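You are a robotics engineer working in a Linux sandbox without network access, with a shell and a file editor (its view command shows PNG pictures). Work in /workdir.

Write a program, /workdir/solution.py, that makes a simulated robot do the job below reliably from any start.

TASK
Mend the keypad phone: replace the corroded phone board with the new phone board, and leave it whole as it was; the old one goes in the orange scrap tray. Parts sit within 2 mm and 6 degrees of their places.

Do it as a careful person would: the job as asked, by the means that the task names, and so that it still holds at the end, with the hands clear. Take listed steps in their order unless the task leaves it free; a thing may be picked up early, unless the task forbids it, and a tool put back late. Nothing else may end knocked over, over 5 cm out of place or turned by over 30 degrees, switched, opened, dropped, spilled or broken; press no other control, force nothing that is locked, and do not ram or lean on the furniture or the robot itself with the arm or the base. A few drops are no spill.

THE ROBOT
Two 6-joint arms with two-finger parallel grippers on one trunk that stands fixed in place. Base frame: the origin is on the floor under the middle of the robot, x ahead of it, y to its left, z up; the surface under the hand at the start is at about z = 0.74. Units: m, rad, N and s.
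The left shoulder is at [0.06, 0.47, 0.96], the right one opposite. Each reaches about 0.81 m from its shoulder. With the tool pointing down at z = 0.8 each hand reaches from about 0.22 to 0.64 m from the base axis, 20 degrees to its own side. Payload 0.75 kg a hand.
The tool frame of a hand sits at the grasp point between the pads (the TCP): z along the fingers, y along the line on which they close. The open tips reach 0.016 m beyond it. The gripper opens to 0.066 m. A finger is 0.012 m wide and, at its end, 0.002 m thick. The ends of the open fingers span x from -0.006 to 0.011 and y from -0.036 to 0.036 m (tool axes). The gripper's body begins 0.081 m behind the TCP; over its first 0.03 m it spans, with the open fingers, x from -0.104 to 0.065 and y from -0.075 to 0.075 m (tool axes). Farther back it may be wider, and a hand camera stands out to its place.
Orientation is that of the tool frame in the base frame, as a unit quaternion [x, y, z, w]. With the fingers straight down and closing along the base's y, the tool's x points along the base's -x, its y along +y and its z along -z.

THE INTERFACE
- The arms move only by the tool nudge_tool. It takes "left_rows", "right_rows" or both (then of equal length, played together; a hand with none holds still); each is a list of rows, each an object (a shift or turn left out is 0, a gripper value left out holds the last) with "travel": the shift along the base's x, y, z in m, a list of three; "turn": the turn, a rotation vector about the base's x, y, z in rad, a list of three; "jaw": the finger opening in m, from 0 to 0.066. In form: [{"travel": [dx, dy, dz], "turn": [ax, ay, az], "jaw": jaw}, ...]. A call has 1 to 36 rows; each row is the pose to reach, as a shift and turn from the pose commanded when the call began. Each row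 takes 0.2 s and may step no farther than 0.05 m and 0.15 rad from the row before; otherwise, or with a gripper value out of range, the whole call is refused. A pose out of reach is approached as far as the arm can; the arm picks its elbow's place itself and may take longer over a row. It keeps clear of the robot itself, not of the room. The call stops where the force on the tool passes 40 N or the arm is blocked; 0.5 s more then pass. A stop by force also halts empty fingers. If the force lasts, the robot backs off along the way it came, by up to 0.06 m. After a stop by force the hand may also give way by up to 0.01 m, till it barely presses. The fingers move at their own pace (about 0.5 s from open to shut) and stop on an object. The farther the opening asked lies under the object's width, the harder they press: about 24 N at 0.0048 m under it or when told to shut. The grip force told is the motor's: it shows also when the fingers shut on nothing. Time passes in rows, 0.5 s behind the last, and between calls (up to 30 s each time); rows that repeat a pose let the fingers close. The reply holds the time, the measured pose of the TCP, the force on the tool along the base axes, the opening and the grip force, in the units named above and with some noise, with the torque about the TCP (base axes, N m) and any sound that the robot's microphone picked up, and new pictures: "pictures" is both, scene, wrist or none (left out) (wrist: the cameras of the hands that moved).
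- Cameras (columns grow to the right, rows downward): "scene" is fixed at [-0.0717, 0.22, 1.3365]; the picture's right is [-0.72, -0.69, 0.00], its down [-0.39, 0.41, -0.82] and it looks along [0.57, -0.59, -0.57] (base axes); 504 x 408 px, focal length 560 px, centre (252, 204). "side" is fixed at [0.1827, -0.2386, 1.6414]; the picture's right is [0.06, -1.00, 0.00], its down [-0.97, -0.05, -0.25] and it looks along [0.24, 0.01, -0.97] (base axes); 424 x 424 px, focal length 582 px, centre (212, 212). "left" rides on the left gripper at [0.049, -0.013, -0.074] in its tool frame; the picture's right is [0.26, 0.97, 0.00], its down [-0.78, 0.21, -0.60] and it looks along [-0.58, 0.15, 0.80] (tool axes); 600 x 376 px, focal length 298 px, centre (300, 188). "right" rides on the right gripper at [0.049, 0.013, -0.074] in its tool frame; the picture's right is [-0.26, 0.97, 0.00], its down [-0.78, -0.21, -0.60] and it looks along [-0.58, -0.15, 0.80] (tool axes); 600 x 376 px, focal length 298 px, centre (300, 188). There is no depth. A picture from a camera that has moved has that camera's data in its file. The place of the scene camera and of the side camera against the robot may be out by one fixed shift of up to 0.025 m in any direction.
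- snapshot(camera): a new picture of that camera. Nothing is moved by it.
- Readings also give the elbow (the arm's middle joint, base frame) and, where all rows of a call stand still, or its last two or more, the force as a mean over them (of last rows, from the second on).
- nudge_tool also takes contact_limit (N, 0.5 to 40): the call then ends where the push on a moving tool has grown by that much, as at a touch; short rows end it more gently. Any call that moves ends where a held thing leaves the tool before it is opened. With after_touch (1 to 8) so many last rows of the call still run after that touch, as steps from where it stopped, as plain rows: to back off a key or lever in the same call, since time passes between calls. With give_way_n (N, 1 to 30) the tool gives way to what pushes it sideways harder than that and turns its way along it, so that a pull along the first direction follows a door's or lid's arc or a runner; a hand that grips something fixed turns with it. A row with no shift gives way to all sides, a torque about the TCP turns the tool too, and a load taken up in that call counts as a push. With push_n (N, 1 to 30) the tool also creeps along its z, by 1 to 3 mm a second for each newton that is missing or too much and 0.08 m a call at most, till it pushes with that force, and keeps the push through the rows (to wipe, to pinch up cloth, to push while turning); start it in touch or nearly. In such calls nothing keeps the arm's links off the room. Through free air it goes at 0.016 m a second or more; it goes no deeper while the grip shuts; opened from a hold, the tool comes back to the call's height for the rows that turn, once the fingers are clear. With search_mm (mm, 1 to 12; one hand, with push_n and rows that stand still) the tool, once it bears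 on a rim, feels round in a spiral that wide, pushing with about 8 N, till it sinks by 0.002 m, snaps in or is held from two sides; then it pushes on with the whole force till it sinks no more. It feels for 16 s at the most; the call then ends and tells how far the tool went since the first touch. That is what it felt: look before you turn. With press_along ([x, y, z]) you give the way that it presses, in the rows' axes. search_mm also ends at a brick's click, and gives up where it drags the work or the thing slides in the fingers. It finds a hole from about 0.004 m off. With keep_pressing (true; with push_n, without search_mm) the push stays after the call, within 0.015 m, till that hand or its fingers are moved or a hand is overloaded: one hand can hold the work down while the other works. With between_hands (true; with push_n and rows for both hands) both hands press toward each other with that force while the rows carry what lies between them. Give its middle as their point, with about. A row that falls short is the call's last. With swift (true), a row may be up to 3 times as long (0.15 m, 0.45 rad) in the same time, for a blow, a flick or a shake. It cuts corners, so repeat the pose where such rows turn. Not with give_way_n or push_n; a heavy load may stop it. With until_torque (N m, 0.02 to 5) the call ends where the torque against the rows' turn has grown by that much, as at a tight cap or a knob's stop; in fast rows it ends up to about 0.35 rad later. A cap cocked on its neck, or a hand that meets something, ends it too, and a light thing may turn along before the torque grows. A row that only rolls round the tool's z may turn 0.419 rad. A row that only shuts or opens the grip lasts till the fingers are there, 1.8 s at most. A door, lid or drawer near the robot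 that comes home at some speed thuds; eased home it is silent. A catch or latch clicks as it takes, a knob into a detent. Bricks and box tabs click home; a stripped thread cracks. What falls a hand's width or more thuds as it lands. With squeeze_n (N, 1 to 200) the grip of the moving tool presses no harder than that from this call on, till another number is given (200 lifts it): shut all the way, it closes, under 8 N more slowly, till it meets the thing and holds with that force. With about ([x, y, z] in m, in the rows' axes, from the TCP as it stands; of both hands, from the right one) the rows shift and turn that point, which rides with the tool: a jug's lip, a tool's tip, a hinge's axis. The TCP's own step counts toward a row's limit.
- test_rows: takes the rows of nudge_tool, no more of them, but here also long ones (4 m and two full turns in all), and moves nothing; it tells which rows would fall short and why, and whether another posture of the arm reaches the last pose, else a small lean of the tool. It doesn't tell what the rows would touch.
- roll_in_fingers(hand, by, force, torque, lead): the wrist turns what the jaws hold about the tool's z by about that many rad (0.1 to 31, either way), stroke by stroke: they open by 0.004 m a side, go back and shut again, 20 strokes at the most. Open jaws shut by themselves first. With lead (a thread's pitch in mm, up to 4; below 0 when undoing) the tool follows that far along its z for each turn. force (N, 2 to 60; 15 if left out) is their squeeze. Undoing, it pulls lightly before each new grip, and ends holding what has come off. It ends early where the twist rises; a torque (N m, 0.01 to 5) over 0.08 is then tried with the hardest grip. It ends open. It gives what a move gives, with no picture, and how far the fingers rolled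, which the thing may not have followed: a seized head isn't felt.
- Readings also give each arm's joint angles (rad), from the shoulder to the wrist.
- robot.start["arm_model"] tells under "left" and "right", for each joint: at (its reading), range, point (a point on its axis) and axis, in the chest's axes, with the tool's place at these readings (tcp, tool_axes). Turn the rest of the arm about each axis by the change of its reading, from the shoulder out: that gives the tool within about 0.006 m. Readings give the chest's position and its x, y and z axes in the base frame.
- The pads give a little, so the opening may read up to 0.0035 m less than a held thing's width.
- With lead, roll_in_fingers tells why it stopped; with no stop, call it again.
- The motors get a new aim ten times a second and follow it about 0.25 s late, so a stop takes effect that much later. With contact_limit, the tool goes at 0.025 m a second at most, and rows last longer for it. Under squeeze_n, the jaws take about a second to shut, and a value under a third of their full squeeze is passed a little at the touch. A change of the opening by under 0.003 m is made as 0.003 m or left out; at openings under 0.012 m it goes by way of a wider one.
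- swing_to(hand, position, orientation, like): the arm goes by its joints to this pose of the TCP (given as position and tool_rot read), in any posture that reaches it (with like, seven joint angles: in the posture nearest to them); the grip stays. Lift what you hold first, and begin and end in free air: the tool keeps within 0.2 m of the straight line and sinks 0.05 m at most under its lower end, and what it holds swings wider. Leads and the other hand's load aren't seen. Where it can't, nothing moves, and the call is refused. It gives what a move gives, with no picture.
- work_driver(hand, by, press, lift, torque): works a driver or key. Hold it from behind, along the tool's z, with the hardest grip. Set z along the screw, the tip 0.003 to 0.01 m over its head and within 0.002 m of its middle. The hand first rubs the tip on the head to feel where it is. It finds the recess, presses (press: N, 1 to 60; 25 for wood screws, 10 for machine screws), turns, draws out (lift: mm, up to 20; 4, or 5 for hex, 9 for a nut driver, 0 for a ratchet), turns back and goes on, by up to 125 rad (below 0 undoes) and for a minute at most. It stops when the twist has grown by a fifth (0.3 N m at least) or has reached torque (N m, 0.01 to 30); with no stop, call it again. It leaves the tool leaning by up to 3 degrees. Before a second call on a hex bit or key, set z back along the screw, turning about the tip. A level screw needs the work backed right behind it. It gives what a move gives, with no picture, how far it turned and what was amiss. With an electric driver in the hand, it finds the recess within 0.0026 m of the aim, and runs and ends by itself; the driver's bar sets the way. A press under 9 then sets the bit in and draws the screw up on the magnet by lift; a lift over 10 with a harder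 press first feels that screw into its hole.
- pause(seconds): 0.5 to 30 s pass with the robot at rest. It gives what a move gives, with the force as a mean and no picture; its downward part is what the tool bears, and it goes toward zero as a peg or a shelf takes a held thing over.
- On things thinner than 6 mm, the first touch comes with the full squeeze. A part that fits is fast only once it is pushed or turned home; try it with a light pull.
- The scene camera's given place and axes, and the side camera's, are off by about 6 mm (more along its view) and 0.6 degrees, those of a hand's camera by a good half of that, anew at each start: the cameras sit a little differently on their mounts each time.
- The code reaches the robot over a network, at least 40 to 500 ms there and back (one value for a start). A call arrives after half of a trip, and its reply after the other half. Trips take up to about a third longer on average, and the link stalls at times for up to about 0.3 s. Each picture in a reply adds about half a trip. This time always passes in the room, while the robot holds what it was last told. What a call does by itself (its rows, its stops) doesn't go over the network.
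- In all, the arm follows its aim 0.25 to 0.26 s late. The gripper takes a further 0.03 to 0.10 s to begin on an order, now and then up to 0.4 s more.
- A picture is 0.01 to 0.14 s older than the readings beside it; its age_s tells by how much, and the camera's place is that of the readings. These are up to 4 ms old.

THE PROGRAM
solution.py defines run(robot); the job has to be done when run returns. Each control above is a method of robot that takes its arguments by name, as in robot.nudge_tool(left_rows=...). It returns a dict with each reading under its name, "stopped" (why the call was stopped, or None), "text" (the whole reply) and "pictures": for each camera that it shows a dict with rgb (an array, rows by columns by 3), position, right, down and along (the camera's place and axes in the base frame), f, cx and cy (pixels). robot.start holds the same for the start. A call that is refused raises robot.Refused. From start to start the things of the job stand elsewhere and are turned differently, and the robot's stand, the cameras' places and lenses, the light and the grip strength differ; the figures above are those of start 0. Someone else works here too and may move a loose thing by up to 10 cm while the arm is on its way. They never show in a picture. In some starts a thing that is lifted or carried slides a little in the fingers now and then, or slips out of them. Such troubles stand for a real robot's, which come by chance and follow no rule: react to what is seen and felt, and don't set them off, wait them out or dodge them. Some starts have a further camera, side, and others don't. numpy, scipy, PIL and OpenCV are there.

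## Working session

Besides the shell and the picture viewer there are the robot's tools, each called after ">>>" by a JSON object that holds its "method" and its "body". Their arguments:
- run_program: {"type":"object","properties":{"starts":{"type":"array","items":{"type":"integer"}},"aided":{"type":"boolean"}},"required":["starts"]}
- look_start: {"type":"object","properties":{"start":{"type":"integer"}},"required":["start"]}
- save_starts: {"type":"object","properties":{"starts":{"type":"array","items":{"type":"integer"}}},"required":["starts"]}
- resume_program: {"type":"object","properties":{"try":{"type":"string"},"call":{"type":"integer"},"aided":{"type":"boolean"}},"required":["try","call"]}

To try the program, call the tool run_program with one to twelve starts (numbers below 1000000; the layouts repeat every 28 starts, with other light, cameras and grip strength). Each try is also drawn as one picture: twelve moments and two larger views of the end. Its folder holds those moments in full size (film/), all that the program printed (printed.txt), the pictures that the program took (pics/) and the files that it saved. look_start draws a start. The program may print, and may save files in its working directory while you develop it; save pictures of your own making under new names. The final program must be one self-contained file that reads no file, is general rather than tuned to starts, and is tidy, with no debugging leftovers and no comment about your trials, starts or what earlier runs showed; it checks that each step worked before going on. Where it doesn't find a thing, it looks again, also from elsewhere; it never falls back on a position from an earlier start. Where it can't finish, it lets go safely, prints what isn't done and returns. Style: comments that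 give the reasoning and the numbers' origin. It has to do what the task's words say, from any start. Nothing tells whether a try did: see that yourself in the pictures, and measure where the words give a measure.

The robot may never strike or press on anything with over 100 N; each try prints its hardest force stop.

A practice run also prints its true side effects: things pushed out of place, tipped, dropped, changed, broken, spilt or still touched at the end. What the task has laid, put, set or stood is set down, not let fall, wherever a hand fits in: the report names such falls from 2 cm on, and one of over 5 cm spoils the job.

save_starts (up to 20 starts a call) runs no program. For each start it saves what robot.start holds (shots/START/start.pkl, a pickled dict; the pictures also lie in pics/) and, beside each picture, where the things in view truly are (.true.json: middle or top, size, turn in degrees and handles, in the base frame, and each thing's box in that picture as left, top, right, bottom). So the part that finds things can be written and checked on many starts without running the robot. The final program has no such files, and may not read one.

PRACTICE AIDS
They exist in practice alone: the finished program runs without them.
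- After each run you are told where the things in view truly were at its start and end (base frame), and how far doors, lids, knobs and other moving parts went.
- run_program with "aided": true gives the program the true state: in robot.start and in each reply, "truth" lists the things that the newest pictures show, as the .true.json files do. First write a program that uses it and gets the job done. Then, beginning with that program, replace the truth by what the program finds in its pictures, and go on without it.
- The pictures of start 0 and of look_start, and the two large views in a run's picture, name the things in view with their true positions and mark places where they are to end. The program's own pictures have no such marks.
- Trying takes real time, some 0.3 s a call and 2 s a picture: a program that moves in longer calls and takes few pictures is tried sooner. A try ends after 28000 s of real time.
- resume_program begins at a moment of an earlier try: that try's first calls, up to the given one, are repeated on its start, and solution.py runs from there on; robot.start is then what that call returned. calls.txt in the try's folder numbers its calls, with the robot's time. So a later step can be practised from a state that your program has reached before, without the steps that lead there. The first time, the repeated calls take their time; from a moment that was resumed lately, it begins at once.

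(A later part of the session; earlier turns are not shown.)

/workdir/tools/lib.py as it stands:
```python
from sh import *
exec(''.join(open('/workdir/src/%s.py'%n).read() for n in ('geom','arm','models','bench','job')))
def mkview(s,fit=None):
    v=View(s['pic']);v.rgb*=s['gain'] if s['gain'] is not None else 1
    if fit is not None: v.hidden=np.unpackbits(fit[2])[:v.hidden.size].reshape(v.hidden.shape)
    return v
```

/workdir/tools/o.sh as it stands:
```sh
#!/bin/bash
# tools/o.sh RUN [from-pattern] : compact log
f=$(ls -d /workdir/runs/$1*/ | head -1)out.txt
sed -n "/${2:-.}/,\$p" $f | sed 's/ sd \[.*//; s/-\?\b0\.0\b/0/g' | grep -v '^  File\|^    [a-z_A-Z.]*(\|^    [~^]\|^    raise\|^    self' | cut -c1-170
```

```bash
cd /workdir; sed -n 380,720p src/job.py; cat dev_run.py
```

```text
        """Tip a part that lies in the open place to the left; gives about where it then lies.

        It is gripped with the hand pitched one way and set on its edge with the hand
        pitched the other; the gripper's body then just clears the things on the bench.
        Those 76 degrees tip the earpiece. A flat part is led on over its edge, turning in a light grip.
        """
        arm, place = self.arm, self.open_place(form)
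        turn = at_mm(yaw=0 if (inv(place) @ form.pose)[0, 0] > 0 else math.pi)
        end = max(carry(inv(turn), form.corners)[:, 0].max() / MM - 8, 0)
        facing = turn @ at_mm(end, 0, form.bottom / MM + 5.2) @ pose(turn=(0, 32 * DEG, 0))
        self.travel(form.pose @ turn @ at_mm(end), 45 * MM)
        arm.move(raised(form.pose @ facing, 35 * MM))
        # This pitch rolls the forearm, which changes the readings' errors by up to 20 mm.
        self.sight(form, 24 * MM, LOOSE)
        self.grip(form, facing)
        goal = place @ at_mm(end) @ pose(turn=(0, -44 * DEG, 0))
        goal = raised(goal, self.table - self.lowest(goal))
        stands = goal[2, 3] - self.table
        arm.move(raised(arm.hand(), stands + 15 * MM), pace=0.01)
        for height in (20 * MM, 8 * MM):
            arm.move(raised(goal, height), pace=0.005)
        arm.sink(2 * MM)
        self.lower(2.2, 25 * MM)
        if not form.small:
            # Pads that slide down the part's sides no longer hinder its turning.
            arm.send([arm.aim], touching=True, squeeze_n=2)
            arm.move(shifted(arm.hand(), -stands * (place[:3, 0] + (0, 0, 0.45))), pace=0.003)
        self.let_go()
        arm.move(raised(arm.hand(), 20 * MM))
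        arm.move(raised(upright(arm.hand()), 20 * MM))
        return place @ at_mm(-end)

    def in_tray(self, part):
        """The tray's floor measures about 140 x 68 inside its walls of 18."""
        if not self.spot(self.tray, ROUGH, 15 * MM, 8 * DEG):
            return False
        return np.all(abs(carry(inv(self.tray.pose) @ part.pose, part.corners)) < (76 * MM, 38 * MM, 24 * MM))

    def lay_aside(self, part):
        """Set the held part down on its rest; the old board goes in the tray."""
        # The host, the place along it and the height of what bears the part (mm).
        host, x, level = {self.cover: (self.green, -10, 12), self.keypad: (self.grey, -50, 12),
                          self.earpiece: (None, 0, 0), self.screen: (self.grey, 25, 12),
                          self.old: (self.tray, -4.5, 4), self.new: (self.blue, -4.5, 12)}[part]
        if host:
            spot = at_mm(x, 0, level - part.bottom / MM)
            # A held board hides what is under it, so that is viewed from aside.
            aside = at_mm(-30, 55) if part in (self.old, self.new) else np.eye(4)
            self.visit(host, lambda _: spot @ at_mm(yaw=-yaw_of(self.hand_part)) @ aside)
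            self.set_down(upright(host.pose) @ spot)
        else:
            self.set_down(self.bare_place(part))
        if part is self.old:
            self.travel(self.arm.hand())
        self.look()
        if not self.measure(part, ROUGH, 8 * MM, 5 * DEG) or (part is self.old and not self.in_tray(part)):
            raise Mishap(f"the {part.name} is not where it was set down")
        if host:
            host.load[part] = inv(upright(host.pose)) @ part.pose
        self.stray = None

    def remove(self, part):
        """Take a part out of the phone and lay it aside."""
        if not self.held:
            self.locate(part)
            if part is self.old and part not in self.phone.load and self.in_tray(part):
                self.stray = None
                return
            self.pick(part, self.facing(part))
            self.look()
        self.lay_aside(part)

    # ---- fitting

    def home(self, part):
        """Where a part belongs in the phone. The board, which has play, guides two of them."""
        if part in (self.screen, self.earpiece):
            return self.phone.load[self.new] @ inv(self.new.seat) @ part.seat
        return part.seat

    def seated(self, part):
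        """Whether a part is down in its guides; seen from one end of the phone, it reads up to 1.4 mm aside."""
        off = inv(self.phone.pose @ self.home(part)) @ part.pose
        proud = np.max(carry(off, part.corners)[:, 2] - part.corners[:, 2])
        if self.held is self.new:
            proud -= 1.5 * MM  # a finger may land on the shell's rim when the board is already on its pins
        return proud < part.proud and np.all(abs(off[:2, 3]) < (1.3 if self.held else 2) * MM)

    def inspect(self, facing):
        """With the hand empty, measure the shell and each part in it from one end.

        A part that does not lie in its seat no longer counts as fitted.
        """
        phone = self.phone
        self.visit(phone, lambda _: at_mm(yaw=facing) @ at_mm(-40))
        self.measure(phone, spread(1, 1, 1, 1), without=phone.load)
        self.level_by_phone()
        astray = []
        for part in [self.cover] if self.cover in phone.load else list(phone.load):
            part.pose = phone.pose @ (self.home(part) if part in self.fitted else phone.load[part])
            eye = (inv(phone.pose) @ self.camera())[:3, 3]
            above = [carry(spot, other.corners) for other, spot in phone.load.items() if part is self.new is not other]
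            edges = moved(uncovered(moved(part.edges, self.home(part)), eye, above), inv(self.home(part)))
            fit = self.match(part, edges, part.pose, spread(2, 0.3, 0.3, 2) if above else spread(2, 1, 2, 2), 3 * MM, 3 * DEG)
            if fit:
                part.pose = self.camera() @ fit.pose
                phone.load[part] = inv(phone.pose) @ part.pose
            if part in self.fitted and not above and not (fit and self.seated(part)):
                self.fitted.remove(part)
                astray.append(part.name)
        if astray:
            raise Mishap("not in its seat: " + ", ".join(astray))
        self.inspected = facing

    def study_pins(self):
        """Measure the empty shell from where the board will be held.

        The board hides nearly all of it, so the readings have to lead it in;
        in the same posture they repeat to 0.3 mm.
        """
        self.arm.move(raised(self.phone.pose @ self.new.seat @ at_mm(yaw=self.new.facing), 11 * MM), pace=0.01)
        self.look()
        if not self.measure(self.phone, spread(1, 1, 0.2, 0.5)):
            raise Mishap("the empty shell is not seen")

    def see_seat(self, part):
        phone = self.phone
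        self.look()
        if part is self.new:
            fit = self.match(phone, self.edges_of(phone), phone.pose, spread(0.4, 0.4, 0.1, 0.2))
            seen = fit is not None
        else:
            seen = self.measure(phone, FINE, without=(phone,) if part in (self.screen, self.earpiece) else ())
        if not seen:
            raise Mishap(f"the seat of the {part.name} is not seen")

    def line_up(self, part, bias):
        """Hold the part 2 mm over its guides, on the arc that leads into them; gives its height."""
        arm = self.arm
        for _ in range(5):
            self.see_seat(part)
            arc = arm.arc()
            entry = self.phone.pose @ self.home(part) @ at_mm(*bias, part.guides / MM)
            off = gap(entry, part.pose)
            if np.all(abs(np.r_[off[:2] - arc[:2] * off[2], off[2:]]) < (0.5 * MM, 0.5 * MM, 3.5 * MM, *[1 * DEG] * 3)):
                break
            goal = shifted(entry, arc * 2 * MM) @ inv(self.hand_part)
            arm.settle(goal, xy=1.5 * MM, turn=0.45 * DEG, along=arc, tries=4)
            arm.settle(goal, xy=0.3 * MM, z=1 * MM, turn=0.9 * DEG, along=arc)
        return gap(entry, arm.hand() @ self.hand_part)[2]

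    def check_grip(self, part):
        """A part that has slid or turned in the fingers has to be taken anew."""
        part_hand = inv(self.hand_part)
        ends = carry(part_hand, block(-4.75, 4.75, part.width / MM / 2, 0, 0))
        turn = np.linalg.norm(turn_of(at_mm(yaw=part.facing) @ part_hand))
        if ends[:, 2].min() < -part.slack or turn > 6 * DEG or abs(part_hand[0, 3]) > 5 * MM:
            raise Mishap(f"the {part.name} has shifted in the fingers")

    def goes_in(self, part, bias):
        """Lower the part on its seat. If it stops on a guide, slide it toward the middle."""
        arm = self.arm
        arm.sink(self.line_up(part, bias) + 1.5 * MM)
        for attempt in range(4):
            self.lower(3.5, 18 * MM)
            self.see_seat(part)
            if self.seated(part):
                return True
            # Friction under the part takes up to 2 mm of the aim.
            miss = gap(part.pose, self.phone.pose @ self.home(part) @ at_mm(*bias))[:2]
            if attempt < 3:
                arm.slide(miss * (1 + (0.5 + 0.7 * attempt) * MM / np.linalg.norm(miss)))
        return False

    def insert(self, part):
        arm, phone = self.arm, self.phone
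        self.check_grip(part)
        if part is self.new:
            self.travel(phone.pose @ part.seat @ inv(self.hand_part))
        else:
            self.visit(phone, lambda _: self.home(part) @ inv(self.hand_part))
        self.check_grip(part)
        arm.move(raised(phone.pose @ self.home(part) @ inv(self.hand_part), part.guides + 5 * MM), pace=0.004)
        # The keypad's edge passes close by a bar of the board that has no lead-in.
        # So the board is pushed to the far end of its play, and the keypad is aimed short.
        aim = (-0.4 * (part is self.keypad), 0)
        for bias in ((0, 0), (0, 0), (-0.8, 0), (0.8, 0), (0, 0.8), (0, -0.8)):
            if self.goes_in(part, np.add(aim, bias)):
                break
            clear = (phone.pose @ self.home(part))[2, 3] + part.bottom + part.guides + 4 * MM
            arm.move(raised(arm.hand(), max(clear - self.lowest(arm.hand()), 4 * MM)), pace=0.002)
            self.check_grip(part)
        else:
            raise Mishap(f"the {part.name} does not go into its seat")
        if part is self.new:
            arm.slide(phone.pose[:3, 0] * 2.5 * MM)
        self.let_go()
        phone.load[part] = inv(phone.pose) @ part.pose

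    def fit(self, part):
        """Bring a part to its seat in the phone, and see that it lies there."""
        if self.inspected != part.facing:
            self.inspect(part.facing)
        if part is self.new and part not in self.phone.load:
            self.study_pins()
        self.locate(part)
        self.pick(part, self.facing(part), squarely=True)
        self.look()
        self.insert(part)
        self.fitted.append(part)
        self.stray = None
        self.inspect(part.facing)

    def snap_home(self, cover):
        """Press with the shut fingers on the bridge between the cover's windows, clear of the keys.

        Such tabs take 6 to 24 N, and between the fingers the cover slides from 19 N on.
        """
        arm = self.arm
        if self.inspected is None:
            self.inspect(cover.facing)
        bridge = at_mm(-2, 0, cover.top / MM)
        arm.move(raised(cover.pose @ bridge, 14 * MM), jaw=12 * MM, pace=0.01)
        self.sight(cover, 3 * MM)
        arm.jaws(3 * MM)
        arm.settle(shifted(cover.pose @ bridge, arm.arc() * 3 * MM), xy=0.8 * MM, along=arm.arc())
        arm.sink(4 * MM)
        self.lower(3.5, 15 * MM)
        arm.sounds.clear()
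        for _ in range(24):
            arm.press(1.5 * MM)
            if arm.sounds or arm.bearing() > 24:
                break
        self.snapped = bool(arm.sounds)
        arm.move(raised(arm.hand(), 15 * MM), pace=0.003)
        if not self.snapped:
            # It comes off again, so that what lies under it is seen. The earpiece's
            # height does not show in a picture, so that is put in anew.
            self.removed.remove(cover)
            self.fitted = [part for part in self.fitted if part not in (cover, self.earpiece)]
            raise Mishap("the front cover does not snap home")

    # ---- the steps, and what to do when one fails

    def next_step(self):
        """The parts come out from the top down, and go back in from the bottom up."""
        for part in (self.cover, self.keypad, self.earpiece, self.screen, self.old):
            if part not in self.removed:
                return self.remove, part
        for part in (self.new, *self.on_board, self.cover):
            if part not in self.fitted:
                return self.fit, part
        return None if self.snapped else (self.snap_home, self.cover)

    def recover(self, action, part):
        """Get ready to try again. A part on its way in goes back to its rest for a new grip."""
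        arm = self.arm
        self.inspected = None
        arm.relax()
        if self.held and not self.grips(self.held):
            print(f"the {part.name} has slipped out of the fingers")
            part.pose, self.stray, self.held = arm.hand() @ self.hand_part, part, None
            part.use_hold(0)
        if self.held in part.tumbled:
            self.lay_open(self.held)
            part.pose = arm.hand()
        if not self.held:
            if action != self.snap_home:
                arm.jaws(max(arm.width(), min(arm.width(), part.width) + 3.5 * MM))
            self.travel(upright(arm.hand()))
        if action == self.fit and part in (self.held, self.stray):
            self.remove(part)

    def bring(self, action, part):
        failures = 0
        while True:
            try:
                if failures:
                    self.recover(action, part)
                    if self.next_step() != (action, part):
                        return
                action(part)
                if action == self.remove:
                    self.removed.append(part)
                return
            except Mishap as mishap:
                print(mishap)
                failures += 1
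                if failures == 8:
                    raise

    def prepare(self):
        self.clear_left_arm()
        self.calibrate()
        self.survey()

    def work(self):
        """Eleven steps do the job; the others are for parts that have to be put in again."""
        self.prepare()
        for _ in range(24):
            step = self.next_step()
            if step is None:
                return
            self.bring(*step)

    def withdraw(self):
        """Set down what the hand still holds, and go up, clear of the work."""
        arm = self.arm
        arm.relax()
        if self.held and self.grips(self.held):
            try:
                self.lay_aside(self.held)
            except Mishap:
                if self.held:
                    self.lower(2.2, 0.15)
                    self.let_go()
        self.held = None
        self.travel(arm.hand(), SEEK)

    def undone(self):
        parts = (self.new, *self.on_board, self.cover)
        notes = [f"the {part.name} is not in the phone" for part in parts
                 if part not in self.fitted and (part in self.removed or part is self.new)]
        if self.old not in self.removed:
            notes.append("the old board is not in the scrap tray")
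        if self.cover in self.fitted and not self.snapped:
            notes.append("the front cover is not snapped home")
        return notes


def run(robot):
    job = Job(robot)
    for action in (job.work, job.withdraw):
        try:
            action()
        except (Mishap, robot.Refused) as trouble:
            print("Stopped:", trouble)
    notes = job.undone()
    print("Not done: " + "; ".join(notes) if notes else "The phone is mended and the old board is in the tray.")


# ======== dev wrapper
import pickle,sys,traceback,os,time
np.set_printoptions(suppress=True,linewidth=200,precision=2)
OUT=open('out.txt','w')
def say(*a): print(*a,file=OUT,flush=True)
def s6(T):
    s=six(T) if np.ndim(T)==2 else T
    return '[%s|%s]'%(' '.join('%.1f'%v for v in s[:3]*1e3),' '.join('%.1f'%v for v in s[3:]/DEG))
class Rec:
    def __init__(s,robot): s.r=robot;s.start=robot.start;s.Refused=robot.Refused;s.log=[];s.n0=0;s.pic=None
    def __getattr__(s,n):
        def f(*a,**k):
            drop=n=='nudge_tool' and J and J.held and K-1 in DROPS and 'right_rows' in k and np.linalg.norm(k['right_rows'][-1]['travel'][:2])>0.05
            if drop:
                d=DROPS.pop(K-1)*MM;rows=k['right_rows'];end=np.array(rows[-1]['travel']);u=min(d/np.linalg.norm(end),1);m=max(1,round(u*(len(rows)-2)))
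                tu=np.array(rows[-1]['turn']);new=[dict(travel=(end*u*(j+1)/m).tolist(),turn=(tu*u*(j+1)/m).tolist()) for j in range(m)]
                new+=[dict(travel=(end*f).tolist(),turn=(tu*f).tolist(),jaw=min(J.held.width+8*MM,OPEN)) for f in np.minimum(u+np.array([1,2,2,2])*0.025/np.linalg.norm(end),1)]
                say('DROP',J.held.name,d);k['right_rows']=new;r=s.r.nudge_tool(**k);s.log.append((n,k,{}))
                k=dict(right_rows=[dict(jaw=0.0)]*3,pictures='none')
            r=getattr(s.r,n)(*a,**k)
            if drop: r['stopped']='dropped for practice'
            s.log.append((n,k,{a:b for a,b in r.items() if a!='pictures'}))
            if r.get('pictures'): s.pic=r['pictures']
            if r.get('heard') or r.get('stopped'): say('   !!',s.n0+len(s.log),r.get('heard'),r.get('stopped'))
            return r
        return f
SHOTS=[];J=None
def N(): return J.robot.n0+len(J.robot.log)
def chain():
    f=sys._getframe(2);o=[]
    while f:
        n=f.f_code.co_name
        if n in('bring','run'):break
        if n=='<lambda>' or n=='<genexpr>': f=f.f_back;continue
        if not n.startswith('w_'):o.append(n)
        f=f.f_back
    return '<'.join(o[:3])
def wrap(cls,name):
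    def deco(g):
        orig=getattr(cls,name)
        def w_(s,*a,**k): return g(orig,s,*a,**k)
        setattr(cls,name,w_)
    return deco
_V=View.__init__
def w_init(s,p):
    _V(s,p)
    if J is not None: SHOTS.append(dict(tag=chain(),pic=dict(p,rgb=np.array(p['rgb'])),hand=J.arm.hand(),read=J.arm.read(),w=J.arm.width(),hand_cam=J.hand_cam,call=N(),fits=[],gain=J.gain))
View.__init__=w_init
FITS=[]
@wrap(Eyes,'accepts')
def w_acc(o,s,th,f,sp):
    r=o(s,th,f,sp);FITS.append((f,r));return r
@wrap(Eyes,'match')
def w_match(o,s,th,edges,guess,*a,**k):
    FITS.clear();t=time.process_time();r=o(s,th,edges,guess,*a,**k)
    f=r or max((f for f,_ in FITS),key=lambda f:f.hits*f.share);T=s.camera()@f.pose
    SHOTS[-1]['fits'].append((edges.astype(np.float32),f.pose,np.packbits(s.view.hidden)));SHOTS[-1]['gain']=s.gain
    say('  #%d c%d %s %s %d %.2f'%(len(SHOTS)-1,N(),chain(),th.name,f.hits,f.share),'' if r else 'BAD','d',s6(inv(guess)@T),'hand',s6(np.r_[carry(inv(T),s.arm.hand()[:3,3]),turn_of(inv(T)@s.arm.hand()@at_mm(yaw=math.pi*(s.arm.hand()[0,0]*T[0,0]<0)))]),'sd',s6(f.doubt),'%.1fs'%(time.process_time()-t))
    return r
@wrap(Eyes,'measure_mount')
def w_mm(o,s):
    f=o(s);say('  mount',f.hits,s6(HAND_CAM@f.pose));return f
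@wrap(Arm,'settle')
def w_settle(o,s,goal,*a,**k):
    n=N();e=gap(goal,s.hand());r=o(s,goal,*a,**k);say('    settle %d calls'%(N()-n),s6(e),'->',s6(gap(goal,s.hand())),'b %.1f'%s.bearing());return r
@wrap(Arm,'move')
def w_move(o,s,goal,*a,**k):
    e=gap(s.hand(),goal);r=o(s,goal,*a,**k);say('    move c%d'%N(),chain(),s6(e),'err',s6(gap(goal,s.hand())),'b %.1f w %.1f'%(s.bearing(),s.width()*1e3));return r
@wrap(Arm,'sink')
def w_sink(o,s,d):
    h=s.hand();r=o(s,d);say('    sink c%d %.1f'%(N(),d*1e3),s6(gap(h,s.hand())),'b %.1f'%s.bearing());return r
@wrap(Arm,'jaws')
def w_jaws(o,s,*a,**k):
    h=s.hand();r=o(s,*a,**k);say('    jaws c%d'%N(),s6(gap(h,s.hand())),'w %.1f g %.1f b %.1f'%(s.width()*1e3,s.reply['right_grasp_force'],s.bearing()));return r
@wrap(Arm,'press')
def w_press(o,s,d):
    h=s.hand();r=o(s,d);say('    press c%d'%N(),s6(gap(h,s.hand())),'b %.1f'%s.bearing());return r
@wrap(Arm,'deepen')
def w_deepen(o,s,d):
    h=s.hand();r=o(s,d);say('    deepen c%d'%N(),s6(gap(h,s.hand())),'b %.1f'%s.bearing());return r
@wrap(Arm,'slide')
def w_rub(o,s,d):
    h=s.hand();r=o(s,d);say('    slide c%d'%N(),d[:2]*1e3,s6(gap(h,s.hand())),'b %.1f'%s.bearing());return r
@wrap(Arm,'correct')
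def w_corr(o,s,t):
    o(s,t)
    if t[2]: say('  YAW %.2f'%(t[2]/DEG))
@wrap(Job,'see_seat')
def w_off(o,s,part):
    r=o(s,part)
    if s.held: say('  OFF c%d'%N(),part.name,s6(inv(s.phone.pose@s.home(part))@part.pose),'b %.1f'%s.arm.bearing())
@wrap(Job,'feel_under')
def w_feel(o,s,part):
    z=part.pose[2,3];o(s,part);say('  FELT %.1f'%((part.pose[2,3]-z)*1e3),part.name)
@wrap(Job,'seated')
def w_seated(o,s,part):
    r=o(s,part);off=inv(s.phone.pose@s.home(part))@part.pose
    say('  SEATED',r,'held' if s.held else 'free','%.2f'%(1e3*np.max(carry(off,part.corners)[:,2]-part.corners[:,2])),part.name,s6(off));return r
_print=print
def print(*a,**k):
    if 'file' not in k: say('PRINT c%d'%N(),*a)
    _print(*[str(x)[:90] for x in a],**k)
def checkpoint(k):
    st={a:(b.pose,{p.name:v for p,v in b.load.items()}) if isinstance(b,Thing) else [p.name for p in b] if isinstance(b,list) else b for a,b in vars(J).items() if a not in('robot','arm','view','held','on_board','stray','overview')}
    pickle.dump(dict(k=k,n=N(),st=st,aim=J.arm.aim,var=J.arm.aim_variance,lean=J.arm.lean.as_rotvec(),model=J.robot.start['arm_model'],q=J.arm.joints(),clock=J.arm.reply['clock']),open('cp%d.pkl'%k,'wb'))
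    say('CHECKPOINT',k,'call',N())
def restore(robot):
    import glob
    q=np.array(robot.start['right_joint angles'])[JOINTS];best=None
    for f in sorted(glob.glob('/workdir/runs/*/cp*.pkl')):
        c=pickle.load(open(f,'rb'));d=abs(c['q']-q).max()+abs(c['clock']-robot.start['clock'])*1e-5
        if best is None or d<=best[0]: best=d,c,f
    say('restore',best[2],best[0]);return best[1]
_run=run;K=0;CP=None
@wrap(Job,'__init__')
def w_jinit(o,s,robot):
    global J
    o(s,robot);J=s
@wrap(Job,'prepare')
def w_prepare(o,s):
    c=CP
    if not c: return o(s)
    names={t.name:t for t in vars(J).values() if isinstance(t,Thing)}
    for a,b in c['st'].items():
        t=getattr(J,a,None)
        if isinstance(t,Thing): t.pose=b[0];t.load={names[n]:v for n,v in b[1].items()}
        else: setattr(J,a,[names[n] for n in b] if isinstance(b,list) else b)
    J.arm.aim=c['aim'];J.arm.aim_variance=c['var'];J.arm.lean=Rotation.from_rotvec(c['lean'])
class Halt(Exception): pass
@wrap(Job,'bring')
def w_bring(o,s,action,part):
    global K
    if not J.held: J.arm.relax();checkpoint(K)
    if K>=STOP: J.withdraw();raise Halt()
    say('STEP',K,part.name);K+=1
    return o(s,action,part)
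def run(robot):
    global K,CP
    rec=Rec(robot);t0=time.time()
    if robot.start['clock']>1:
        CP=restore(robot);robot.start['arm_model']=CP['model'];rec.n0=CP['n'];K=CP['k']
    try: _run(rec)
    except Halt: pass
    except Exception as e:
        say(traceback.format_exc());print('CRASH',repr(e)[:200])
    finally:
        print('calls',N(),'pics',len(SHOTS),'%ds'%(time.time()-t0))
        pickle.dump(SHOTS,open('shots.pkl','wb'));pickle.dump(rec.log,open('log.pkl','wb'))
STOP=99
DROPS={}   # step -> distance (mm) into the first long carry at which the jaws are opened, to practise recovery
```

```bash
cd /workdir; cat tools/r.sh; tools/r.sh 037_start21 | cut -c1-170 | head -70; ls runs | tail -12; ls runs/037_start21
```

```text
#!/bin/bash
# tools/r.sh RUN : what happened after the first trouble
tools/o.sh $1 "${2:-PRINT}" | grep "#\|jaws\|PRINT\|FELT\|DROP\|STEP" | grep -v "seek.*BAD" | sed 's/measure<//; s/ d \[[^]]*\]//' | cut -c1-${3:-105}
PRINT c145 a move was dropped for practice
PRINT c146 the earpiece has slipped out of the fingers
    jaws c147 [0.3 -0.8 0.1|-0.2 -0.1 0] w 4.0 g 0.1 b -0.3
  #25 c158 seek_by_change<seek<visit earpiece 41 0.85  hand [-21.3 -28.0 43.8|0.4 -0.1 -89.7]
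  #26 c163 spot<visit earpiece 39 0.81 BAD hand [-3.9 -0.7 24.5|-0.5 -0.3 178.9]
  #28 c173 seek_by_change<seek<visit overturned earpiece 67 0.84  hand [5.8 -19.3 19.3|0 0 -1.6]
  #29 c178 spot<visit overturned earpiece 66 0.82  hand [-9.1 -8.9 14.1|0 0.5 -7.3]
  #30 c180 sight<grip overturned earpiece 69 0.86  hand [3.2 2.2 3.5|0 -0.4 5.3]
PRINT c196 the hand meets nothing where it should
    jaws c198 [0.2 0 0.1|0 0 0] w 25.6 g 0.1 b -0.5
  #32 c210 seek_by_change<seek<visit overturned earpiece 70 0.88  hand [7.9 -19.5 20.5|0.1 -0.1 -1.6]
  #33 c215 spot<visit overturned earpiece 57 0.71 BAD hand [-0.4 -12.5 11.6|-0.1 0.3 -4.6]
  #36 c228 seek_by_change<seek<visit earpiece 43 0.90  hand [21.4 26.6 43.6|0 0.1 -89.7]
  #37 c233 spot<visit earpiece 33 0.69 BAD hand [1.5 16.8 35.6|0.3 -0.8 178.6]
  #40 c245 seek_by_change<seek<visit earpiece 42 0.88  hand [-21.0 -28.8 46.2|-0.3 0 89.9]
  #41 c250 spot<visit earpiece 38 0.79 BAD hand [-12.1 1.9 2.8|0.1 0.1 179.0]
  #44 c262 seek_by_change<seek<visit earpiece 41 0.85  hand [19.2 28.6 45.6|0 0.1 89.5]
  #45 c267 spot<visit earpiece 26 0.54 BAD hand [1.1 -1.5 39.5|0.3 0.1 -0.7]
  #47 c277 seek_by_change<seek<visit overturned earpiece 68 0.85  hand [6.3 -17.1 21.1|-0.2 0.1 -1.5]
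  #48 c282 spot<visit overturned earpiece 67 0.84  hand [4.4 -7.3 5.6|-0.2 0.5 6.1]
  #49 c284 sight<grip overturned earpiece 60 0.75 BAD hand [-0.9 -1.2 14.3|-0.3 0.2 0.3]
PRINT c284 the overturned earpiece is not seen under the fingers
    jaws c286 [-0.1 -0.2 0|0 0.1 0] w 25.2 g 0.1 b 0
  #52 c300 seek_by_change<seek<visit earpiece 41 0.85  hand [-21.0 -27.4 45.4|-0.2 -0.1 89.7]
  #53 c305 spot<visit earpiece 40 0.83 BAD hand [-11.9 1.7 3.7|-0.6 0.1 178.8]
  #56 c321 seek_by_change<seek<visit earpiece 43 0.90  hand [20.7 27.2 45.2|0.1 0 -90.0]
  #57 c326 spot<visit earpiece 26 0.54 BAD hand [-0.7 -0.9 34.1|0.2 -0.7 179.0]
  #62 c346 spot<seek earpiece 42 0.88  hand [2.2 16.3 98.9|-0.4 4.8 179.3]
  #63 c349 spot<visit earpiece 27 0.56 BAD hand [6.8 4.6 49.8|0.2 0.2 -9.3]
  #65 c360 seek_by_change<seek<visit earpiece 41 0.85  hand [10.2 -30.4 74.9|-0.1 0.1 89.2]
  #66 c365 spot<visit earpiece 35 0.73 BAD hand [0.6 -7.4 63.3|0.2 0.2 -0.7]
  #69 c377 seek_by_change<seek<visit earpiece 43 0.90  hand [20.7 28.2 45.1|-0.1 0.4 -90.3]
  #70 c382 spot<visit earpiece 26 0.54 BAD hand [1.3 -2.1 36.1|-0.2 0 179.2]
  #73 c395 seek_by_change<seek<visit earpiece 41 0.85  hand [19.5 25.2 45.6|0.1 0 90.1]
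PRINT c395 the earpiece is not seen from near by
    jaws c397 [0 0.3 0.2|0 0 0] w 65.6 g 0.1 b -0.4
  #75 c406 seek_by_change<seek<visit overturned earpiece 71 0.89  hand [6.8 -19.4 19.8|0.1 0 -1.3]
  #76 c411 spot<visit overturned earpiece 55 0.69 BAD hand [-15.5 -7.9 20.2|-0.2 -0.1 -1.9]
  #78 c422 seek_by_change<seek<visit earpiece 41 0.85  hand [9.5 -31.6 68.3|0.1 0.1 89.7]
  #79 c427 spot<visit earpiece 39 0.81 BAD hand [0.2 -7.3 62.5|-0.3 0.1 -0.3]
  #82 c440 seek_by_change<seek<visit earpiece 42 0.88  hand [20.4 27.6 46.5|-0.3 0.4 -90.2]
  #83 c445 spot<visit earpiece 24 0.50 BAD hand [0 13.9 41.2|-0.2 -0.3 179.3]
  #88 c462 spot<seek earpiece 42 0.88  hand [1.6 -5.6 114.6|-1.2 4.3 179.5]
  #89 c465 spot<visit earpiece 40 0.83 BAD hand [6.7 -1.7 67.8|0.2 0 0]
  #92 c477 seek_by_change<seek<visit earpiece 42 0.88  hand [19.5 26.3 45.4|0.3 0.2 89.8]
  #93 c482 spot<visit earpiece 28 0.58 BAD hand [1.3 15.4 39.1|-0.2 0.1 -0.7]
  #96 c495 seek_by_change<seek<visit earpiece 42 0.88  hand [-22.7 -29.0 45.6|0.2 -0.5 -89.5]
PRINT c495 the earpiece is not seen from near by
    jaws c497 [0.2 0.2 0.4|0 0 0] w 65.6 g 0 b -0.7
  #99 c507 seek_by_change<seek<visit earpiece 43 0.90  hand [19.4 27.9 44.8|0.4 -0.2 89.8]
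  #100 c512 spot<visit earpiece 28 0.58 BAD hand [1.4 -3.5 43.4|0.3 0.5 -0.5]
  #103 c524 seek_by_change<seek<visit earpiece 41 0.85  hand [19.4 27.9 46.2|0.3 0.2 89.9]
  #104 c529 spot<visit earpiece 25 0.52 BAD hand [-1.6 8.1 36.7|0.6 0 179.2]
  #106 c541 seek_by_change<seek<visit earpiece 42 0.88  hand [14.0 -34.9 70.3|0 -0.2 -89.6]
  #107 c546 spot<visit earpiece 40 0.83 BAD hand [-3.4 4.9 60.5|0.5 -1.6 178.2]
  #113 c568 spot<seek earpiece 42 0.88  hand [21.1 8.6 136.4|-0.3 -0.1 0.2]
  #114 c571 spot<visit earpiece 42 0.88  hand [-0.5 -13.5 76.5|-0.3 0.3 178.6]
PRINT c572 a move was stopped in row 8 (right hand): the force on the tool changed by as much as was 
    jaws c574 [0 0 0|0 0 0] w 25.2 g 0 b 0
  #117 c590 seek_by_change<seek<visit earpiece 42 0.88  hand [20.6 28.5 44.5|-0.1 0.5 -89.9]
  #118 c592 spot<visit earpiece 40 0.83 BAD hand [-3.1 -8.7 11.3|0 -0.5 -88.8]
  #121 c601 seek_by_change<seek<visit earpiece 42 0.88  hand [20.5 27.6 44.2|0.1 0 -89.8]
  #122 c603 spot<visit earpiece 42 0.88  hand [-2.1 -8.9 13.5|-0.2 -0.3 -89.6]
  #123 c605 sight<grip earpiece 40 0.83 BAD hand [-0.1 2.0 13.6|0.4 -0.1 88.7]
PRINT c605 the earpiece is not seen under the fingers
    jaws c607 [0.2 -0.2 0.2|-0.1 -0.1 0] w 18.0 g 0 b -0.4
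  #126 c617 seek_by_change<seek<visit earpiece 42 0.88  hand [18.7 29.5 45.0|0.2 0.1 89.9]
  #127 c619 spot<visit earpiece 41 0.85  hand [-2.8 -7.2 12.4|0.1 -0.4 -88.1]
  #128 c621 sight<grip earpiece 41 0.85  hand [-0.6 2.1 12.9|0 -0.1 87.9]
  #129 c637 sight<feel_under earpiece 40 0.83 BAD hand [2.5 -1.8 8.0|-0.4 0.2 89.6]
031_start13
032_start13
033_start13
034_start13
035_start13
036_start14
037_start19
037_start20
037_start21
037_start22
037_start23
037_start24
calls.txt
cp0.pkl
cp1.pkl
cp2.pkl
film
film.png
log.pkl
out.txt
pics
printed.txt
shots.pkl
solution.py
```

```bash
cd /workdir; for r in 036_start14 037_start19 037_start20 037_start22 037_start23 037_start24; do echo $r; grep "seek_by_change" runs/$r/out.txt | grep "#" | grep -v BAD | cut -c1-150 | head -5; done; echo; grep "seek_by_change" runs/037_start21/out.txt | grep "#" | grep -v BAD | cut -c1-150 | head -8
```

```text
036_start14
  #6 c112 seek_by_change<seek<visit earpiece 48 1.00  d [5.5 -1.6 19.6|-0.0 0.0 -5.0] hand [3.7 2.6 45.0|-0.0 0.0 5.0] sd [1.4 0.3 3.3|0.1 0.1 1.6] 0.
  #6 c112 seek_by_change<seek<visit earpiece 48 1.00  d [-2.5 0.5 -0.6|-0.0 -0.0 -5.1] hand [0.9 2.9 38.3|-0.0 0.0 5.1] sd [1.0 0.2 2.5|0.1 0.1 1.6] 0
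037_start19
  #21 c108 seek_by_change<seek<visit earpiece 48 1.00  d [-7.8 2.1 -4.5|-0.0 -0.0 -46.5] hand [17.2 17.1 80.8|-0.1 0.0 46.5] sd [1.3 1.0 3.8|0.1 0.1 1
  #21 c108 seek_by_change<seek<visit earpiece 48 1.00  d [-12.4 0.1 -11.4|0.0 -0.0 -50.3] hand [14.4 16.8 75.7|-0.1 0.0 50.3] sd [1.3 1.1 3.8|0.1 0.1 
  #27 c138 seek_by_change<seek<visit earpiece 48 1.00  d [-6.5 2.6 -4.4|-0.0 -0.0 -46.4] hand [17.3 15.8 81.7|-0.1 0.2 46.4] sd [1.3 1.0 3.8|0.1 0.1 1
  #27 c138 seek_by_change<seek<visit earpiece 48 1.00  d [-11.5 0.6 -12.2|0.0 -0.0 -50.5] hand [14.7 15.9 77.5|-0.1 0.2 50.5] sd [1.3 1.0 3.8|0.1 0.1 
037_start20
  #21 c128 seek_by_change<seek<visit earpiece 48 1.00  d [9.3 -5.4 37.6|0.0 0.0 0.2] hand [2.1 2.9 40.8|0.2 0.3 -0.2] sd [1.1 0.4 3.0|0.1 0.1 1.3] 0.1
  #21 c128 seek_by_change<seek<visit earpiece 48 1.00  d [8.7 -4.5 30.6|0.0 0.0 0.3] hand [0.3 3.4 35.8|0.2 0.3 -0.2] sd [0.8 0.2 2.2|0.1 0.1 1.2] 0.1
  #21 c128 seek_by_change<seek<visit earpiece 48 1.00  d [3.9 -1.7 5.4|0.0 0.0 0.3] hand [-0.4 3.6 34.0|0.2 0.3 -0.3] sd [0.7 0.2 1.9|0.1 0.1 1.2] 0.1
037_start22
  #29 c182 seek_by_change<seek<visit earpiece 48 1.00  d [-0.9 -0.9 -0.3|0.0 -0.0 3.4] hand [18.9 3.0 76.7|0.2 0.1 -3.5] sd [1.4 0.3 3.5|0.1 0.1 1.7] 
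  #29 c182 seek_by_change<seek<visit earpiece 48 1.00  d [-5.3 -2.8 -9.2|0.0 -0.0 3.2] hand [17.7 3.4 73.6|0.2 0.1 -3.3] sd [1.4 0.3 3.5|0.1 0.1 1.7] 
  #34 c207 seek_by_change<seek<visit earpiece 48 1.00  d [1.1 15.2 -1.9|0.0 -0.0 1.3] hand [14.2 -14.0 78.6|-0.2 -0.1 -1.5] sd [1.2 0.6 3.5|0.1 0.1 1.
  #34 c207 seek_by_change<seek<visit earpiece 48 1.00  d [-3.2 13.0 -10.3|-0.0 -0.0 1.2] hand [12.9 -13.4 75.0|-0.2 -0.1 -1.4] sd [1.3 0.6 3.6|0.1 0.1
  #34 c207 seek_by_change<seek<visit earpiece 42 0.88  d [-10.0 6.5 5.8|0.0 0.0 -90.8] hand [10.0 7.4 31.9|0.2 -0.0 -89.4] sd [0.7 1.3 3.3|0.1 0.1 1.5
037_start23
  #27 c206 seek_by_change<seek<visit earpiece 44 0.92  d [-1.0 -5.9 12.2|0.0 0.0 0.3] hand [13.7 5.1 66.1|-0.1 0.0 -0.2] sd [2.0 0.2 5.3|0.1 0.1 2.4] 
  #27 c206 seek_by_change<seek<visit earpiece 48 1.00  d [6.2 -4.6 26.3|-0.0 0.0 -1.1] hand [3.6 5.3 40.0|-0.1 0.0 1.2] sd [1.1 0.2 2.8|0.1 0.1 1.3] 0
  #27 c206 seek_by_change<seek<visit earpiece 48 1.00  d [1.3 -1.8 2.6|-0.0 -0.0 -1.1] hand [2.3 5.5 36.7|-0.1 0.0 1.2] sd [0.9 0.2 2.2|0.1 0.1 1.3] 0
037_start24
  #22 c122 seek_by_change<seek<visit earpiece 42 0.88  d [4.3 -0.4 16.5|0.0 0.0 0.3] hand [10.2 -1.9 58.4|-0.3 0.5 -0.4] sd [2.1 0.8 5.0|0.1 0.1 1.9] 
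  #22 c122 seek_by_change<seek<visit earpiece 48 1.00  d [4.6 -1.4 17.8|0.0 0.0 0.9] hand [4.6 0.3 45.1|-0.3 0.5 -1.0] sd [1.3 0.4 3.0|0.1 0.1 1.3] 0.
  #22 c122 seek_by_change<seek<visit earpiece 48 1.00  d [-5.0 0.6 -3.4|0.0 -0.0 0.8] hand [2.2 0.9 39.3|-0.3 0.5 -0.9] sd [0.9 0.3 2.3|0.1 0.1 1.4] 0

  #25 c158 seek_by_change<seek<visit earpiece 41 0.85  d [-21.1 24.9 -6.4|-0.0 0.0 89.8] hand [-21.3 -28.0 43.8|0.4 -0.1 -89.7] sd [1.1 2.2 4.4|0.1 0.
  #28 c173 seek_by_change<seek<visit overturned earpiece 67 0.84  d [-8.6 18.8 17.3|0.0 0.0 1.5] hand [5.8 -19.3 19.3|0.0 -0.0 -1.6] sd [0.6 0.4 1.2|0
  #32 c210 seek_by_change<seek<visit overturned earpiece 70 0.88  d [-9.1 18.7 17.7|0.0 0.0 1.3] hand [7.9 -19.5 20.5|0.1 -0.1 -1.6] sd [0.6 0.4 1.3|0
  #36 c228 seek_by_change<seek<visit earpiece 43 0.90  d [-20.6 23.2 -5.6|-0.0 -0.0 -90.3] hand [21.4 26.6 43.6|-0.0 0.1 -89.7] sd [1.1 2.0 4.0|0.1 0.
  #40 c245 seek_by_change<seek<visit earpiece 42 0.88  d [-21.9 24.4 -8.2|-0.0 0.0 90.1] hand [-21.0 -28.8 46.2|-0.3 -0.0 89.9] sd [1.0 2.0 4.0|0.1 0.
  #44 c262 seek_by_change<seek<visit earpiece 41 0.85  d [-21.3 22.4 -6.5|-0.0 -0.0 -89.7] hand [19.2 28.6 45.6|-0.0 0.1 89.5] sd [0.9 1.9 3.7|0.1 0.1
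  #47 c277 seek_by_change<seek<visit overturned earpiece 68 0.85  d [-9.1 17.8 17.9|0.0 0.0 1.5] hand [6.3 -17.1 21.1|-0.2 0.1 -1.5] sd [0.6 0.4 1.2|0
  #52 c300 seek_by_change<seek<visit earpiece 41 0.85  d [-21.1 24.6 -7.0|-0.0 0.0 90.0] hand [-21.0 -27.4 45.4|-0.2 -0.1 89.7] sd [1.1 2.1 4.4|0.1 0.
```

```bash
cd /workdir; cat tools/off.py; cat tools/ov.py; cat tools/o.sh; cat tools/s.sh; cat tools/zoom.py
```

```text
"offline Eyes on a stored shot"
from lib import *
class Off(Eyes):
    def __init__(s,shot):
        s.s=shot;s.hand_cam=shot['hand_cam'];s.view=v=mkview(shot);s.held=None
        for side in (1,-1): v.hidden|=v.outline(carry(inv(s.hand_cam),finger_corners(shot['w'],side)))
        s.all=[]
    def camera(s): return s.s['hand']@s.hand_cam
    def accepts(s,th,f,sp):
        r=Eyes.accepts(s,th,f,sp);s.all.append((th,f,r));return r
def table_of(run):
    import glob,pickle
    f=sorted(glob.glob('/workdir/runs/%s*/cp*.pkl'%run))
    return pickle.load(open(f[0],'rb'))['st']['table'] if f else 0.74
def draw(e,fits,sc=1.5):
    v=e.view;im=cv2.resize((255*(v.rgb.clip(0,255)/255)**.8).astype(np.uint8),None,fx=sc,fy=sc,interpolation=cv2.INTER_CUBIC)
    for th,f,r in fits:
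        for p in v.project(carry(f.pose,th.edges[:,PLACE])): cv2.circle(im,(int(p[0]*sc),int(p[1]*sc)),1,(0,255,0) if r else (255,0,255),-1)
    return im
"python3 tools/ov.py RUN cols scale idx... : pictures with the fitted models"
from lib import *
S=load(sys.argv[1]);sc=float(sys.argv[3]);ims=[]
for i in sys.argv[4:]:
    s=S[int(i)];v=mkview(s);v.rgb=v.rgb.clip(0,255)
    items=[]
    im=cv2.resize((255*(v.rgb/255)**.8).astype(np.uint8),None,fx=sc,fy=sc,interpolation=cv2.INTER_CUBIC if sc>1 else cv2.INTER_AREA)
    for f in s['fits']:
        v=mkview(s,f);idx,pl,n,fo,c=v.find_edges(f[0].astype(float),f[1],2)
        if len(idx)==0: continue
        px=v.project(carry(f[1],pl));m=fo-np.sum(n*px,1)
        for p,mm,cc in zip(px,m,c): cv2.circle(im,(int(p[0]*sc),int(p[1]*sc)),1,(0,255,0) if abs(mm)<1 and cc>2.7 else (255,0,255),-1)
    cv2.putText(im,'%s %s'%(i,s['tag']),(3,14),0,.5,(255,255,0));ims.append(im)
save('/workdir/view/a.png',tile(ims,int(sys.argv[2])))
#!/bin/bash
# tools/o.sh RUN [from-pattern] : compact log
f=$(ls -d /workdir/runs/$1*/ | head -1)out.txt
sed -n "/${2:-.}/,\$p" $f | sed 's/ sd \[.*//; s/-\?\b0\.0\b/0/g' | grep -v '^  File\|^    [a-z_A-Z.]*(\|^    [~^]\|^    raise\|^    self' | cut -c1-170
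#!/bin/bash
# summary of runs
for d in /workdir/runs/$1*/; do echo "== $(basename $d)"; grep 'STEP\|!!\|PRINT\|SEATED\|YAW\|FELT\|DROP' $d/out.txt | sed 's/-\?\b0\.0\b/0/g' | awk '/STEP/{printf "\n%s%s:",$2,$3;next} /SEATED True free/{if($0!~/cover|board/ && 1){printf " f%.1f",$4;next}} /SEATED/{sub(/ *SEATED /,"");sub(/True/,"T");sub(/False/,"F");sub(/held /,"");sub(/(new board|screen|earpiece|keypad|front cover) /,"");printf " %s;",$0;next} {sub(/^ */,"");printf " <%s>",substr($0,1,70)}'; echo; done
"python3 tools/zoom.py RUN x,y,z(mm) half scale idx... : crops around a base point"
from lib import *
S=load(sys.argv[1]);P=np.array(eval(sys.argv[2]))*MM;h=int(sys.argv[3]);sc=float(sys.argv[4]);ims=[]
for i in sys.argv[5:]:
    s=S[int(i)];v=mkview(s);c=v.project(carry(inv(s['hand']@s['hand_cam']),P))
    im=cv2.getRectSubPix((255*(v.rgb.clip(0,255)/255)**.8).astype(np.uint8),(2*h,2*h),tuple(map(float,c)))
    im=cv2.resize(im,None,fx=sc,fy=sc,interpolation=cv2.INTER_CUBIC);cv2.putText(im,i,(3,14),0,.5,(255,255,0));ims.append(im)
save('/workdir/view/a.png',tile(ims,3))
```

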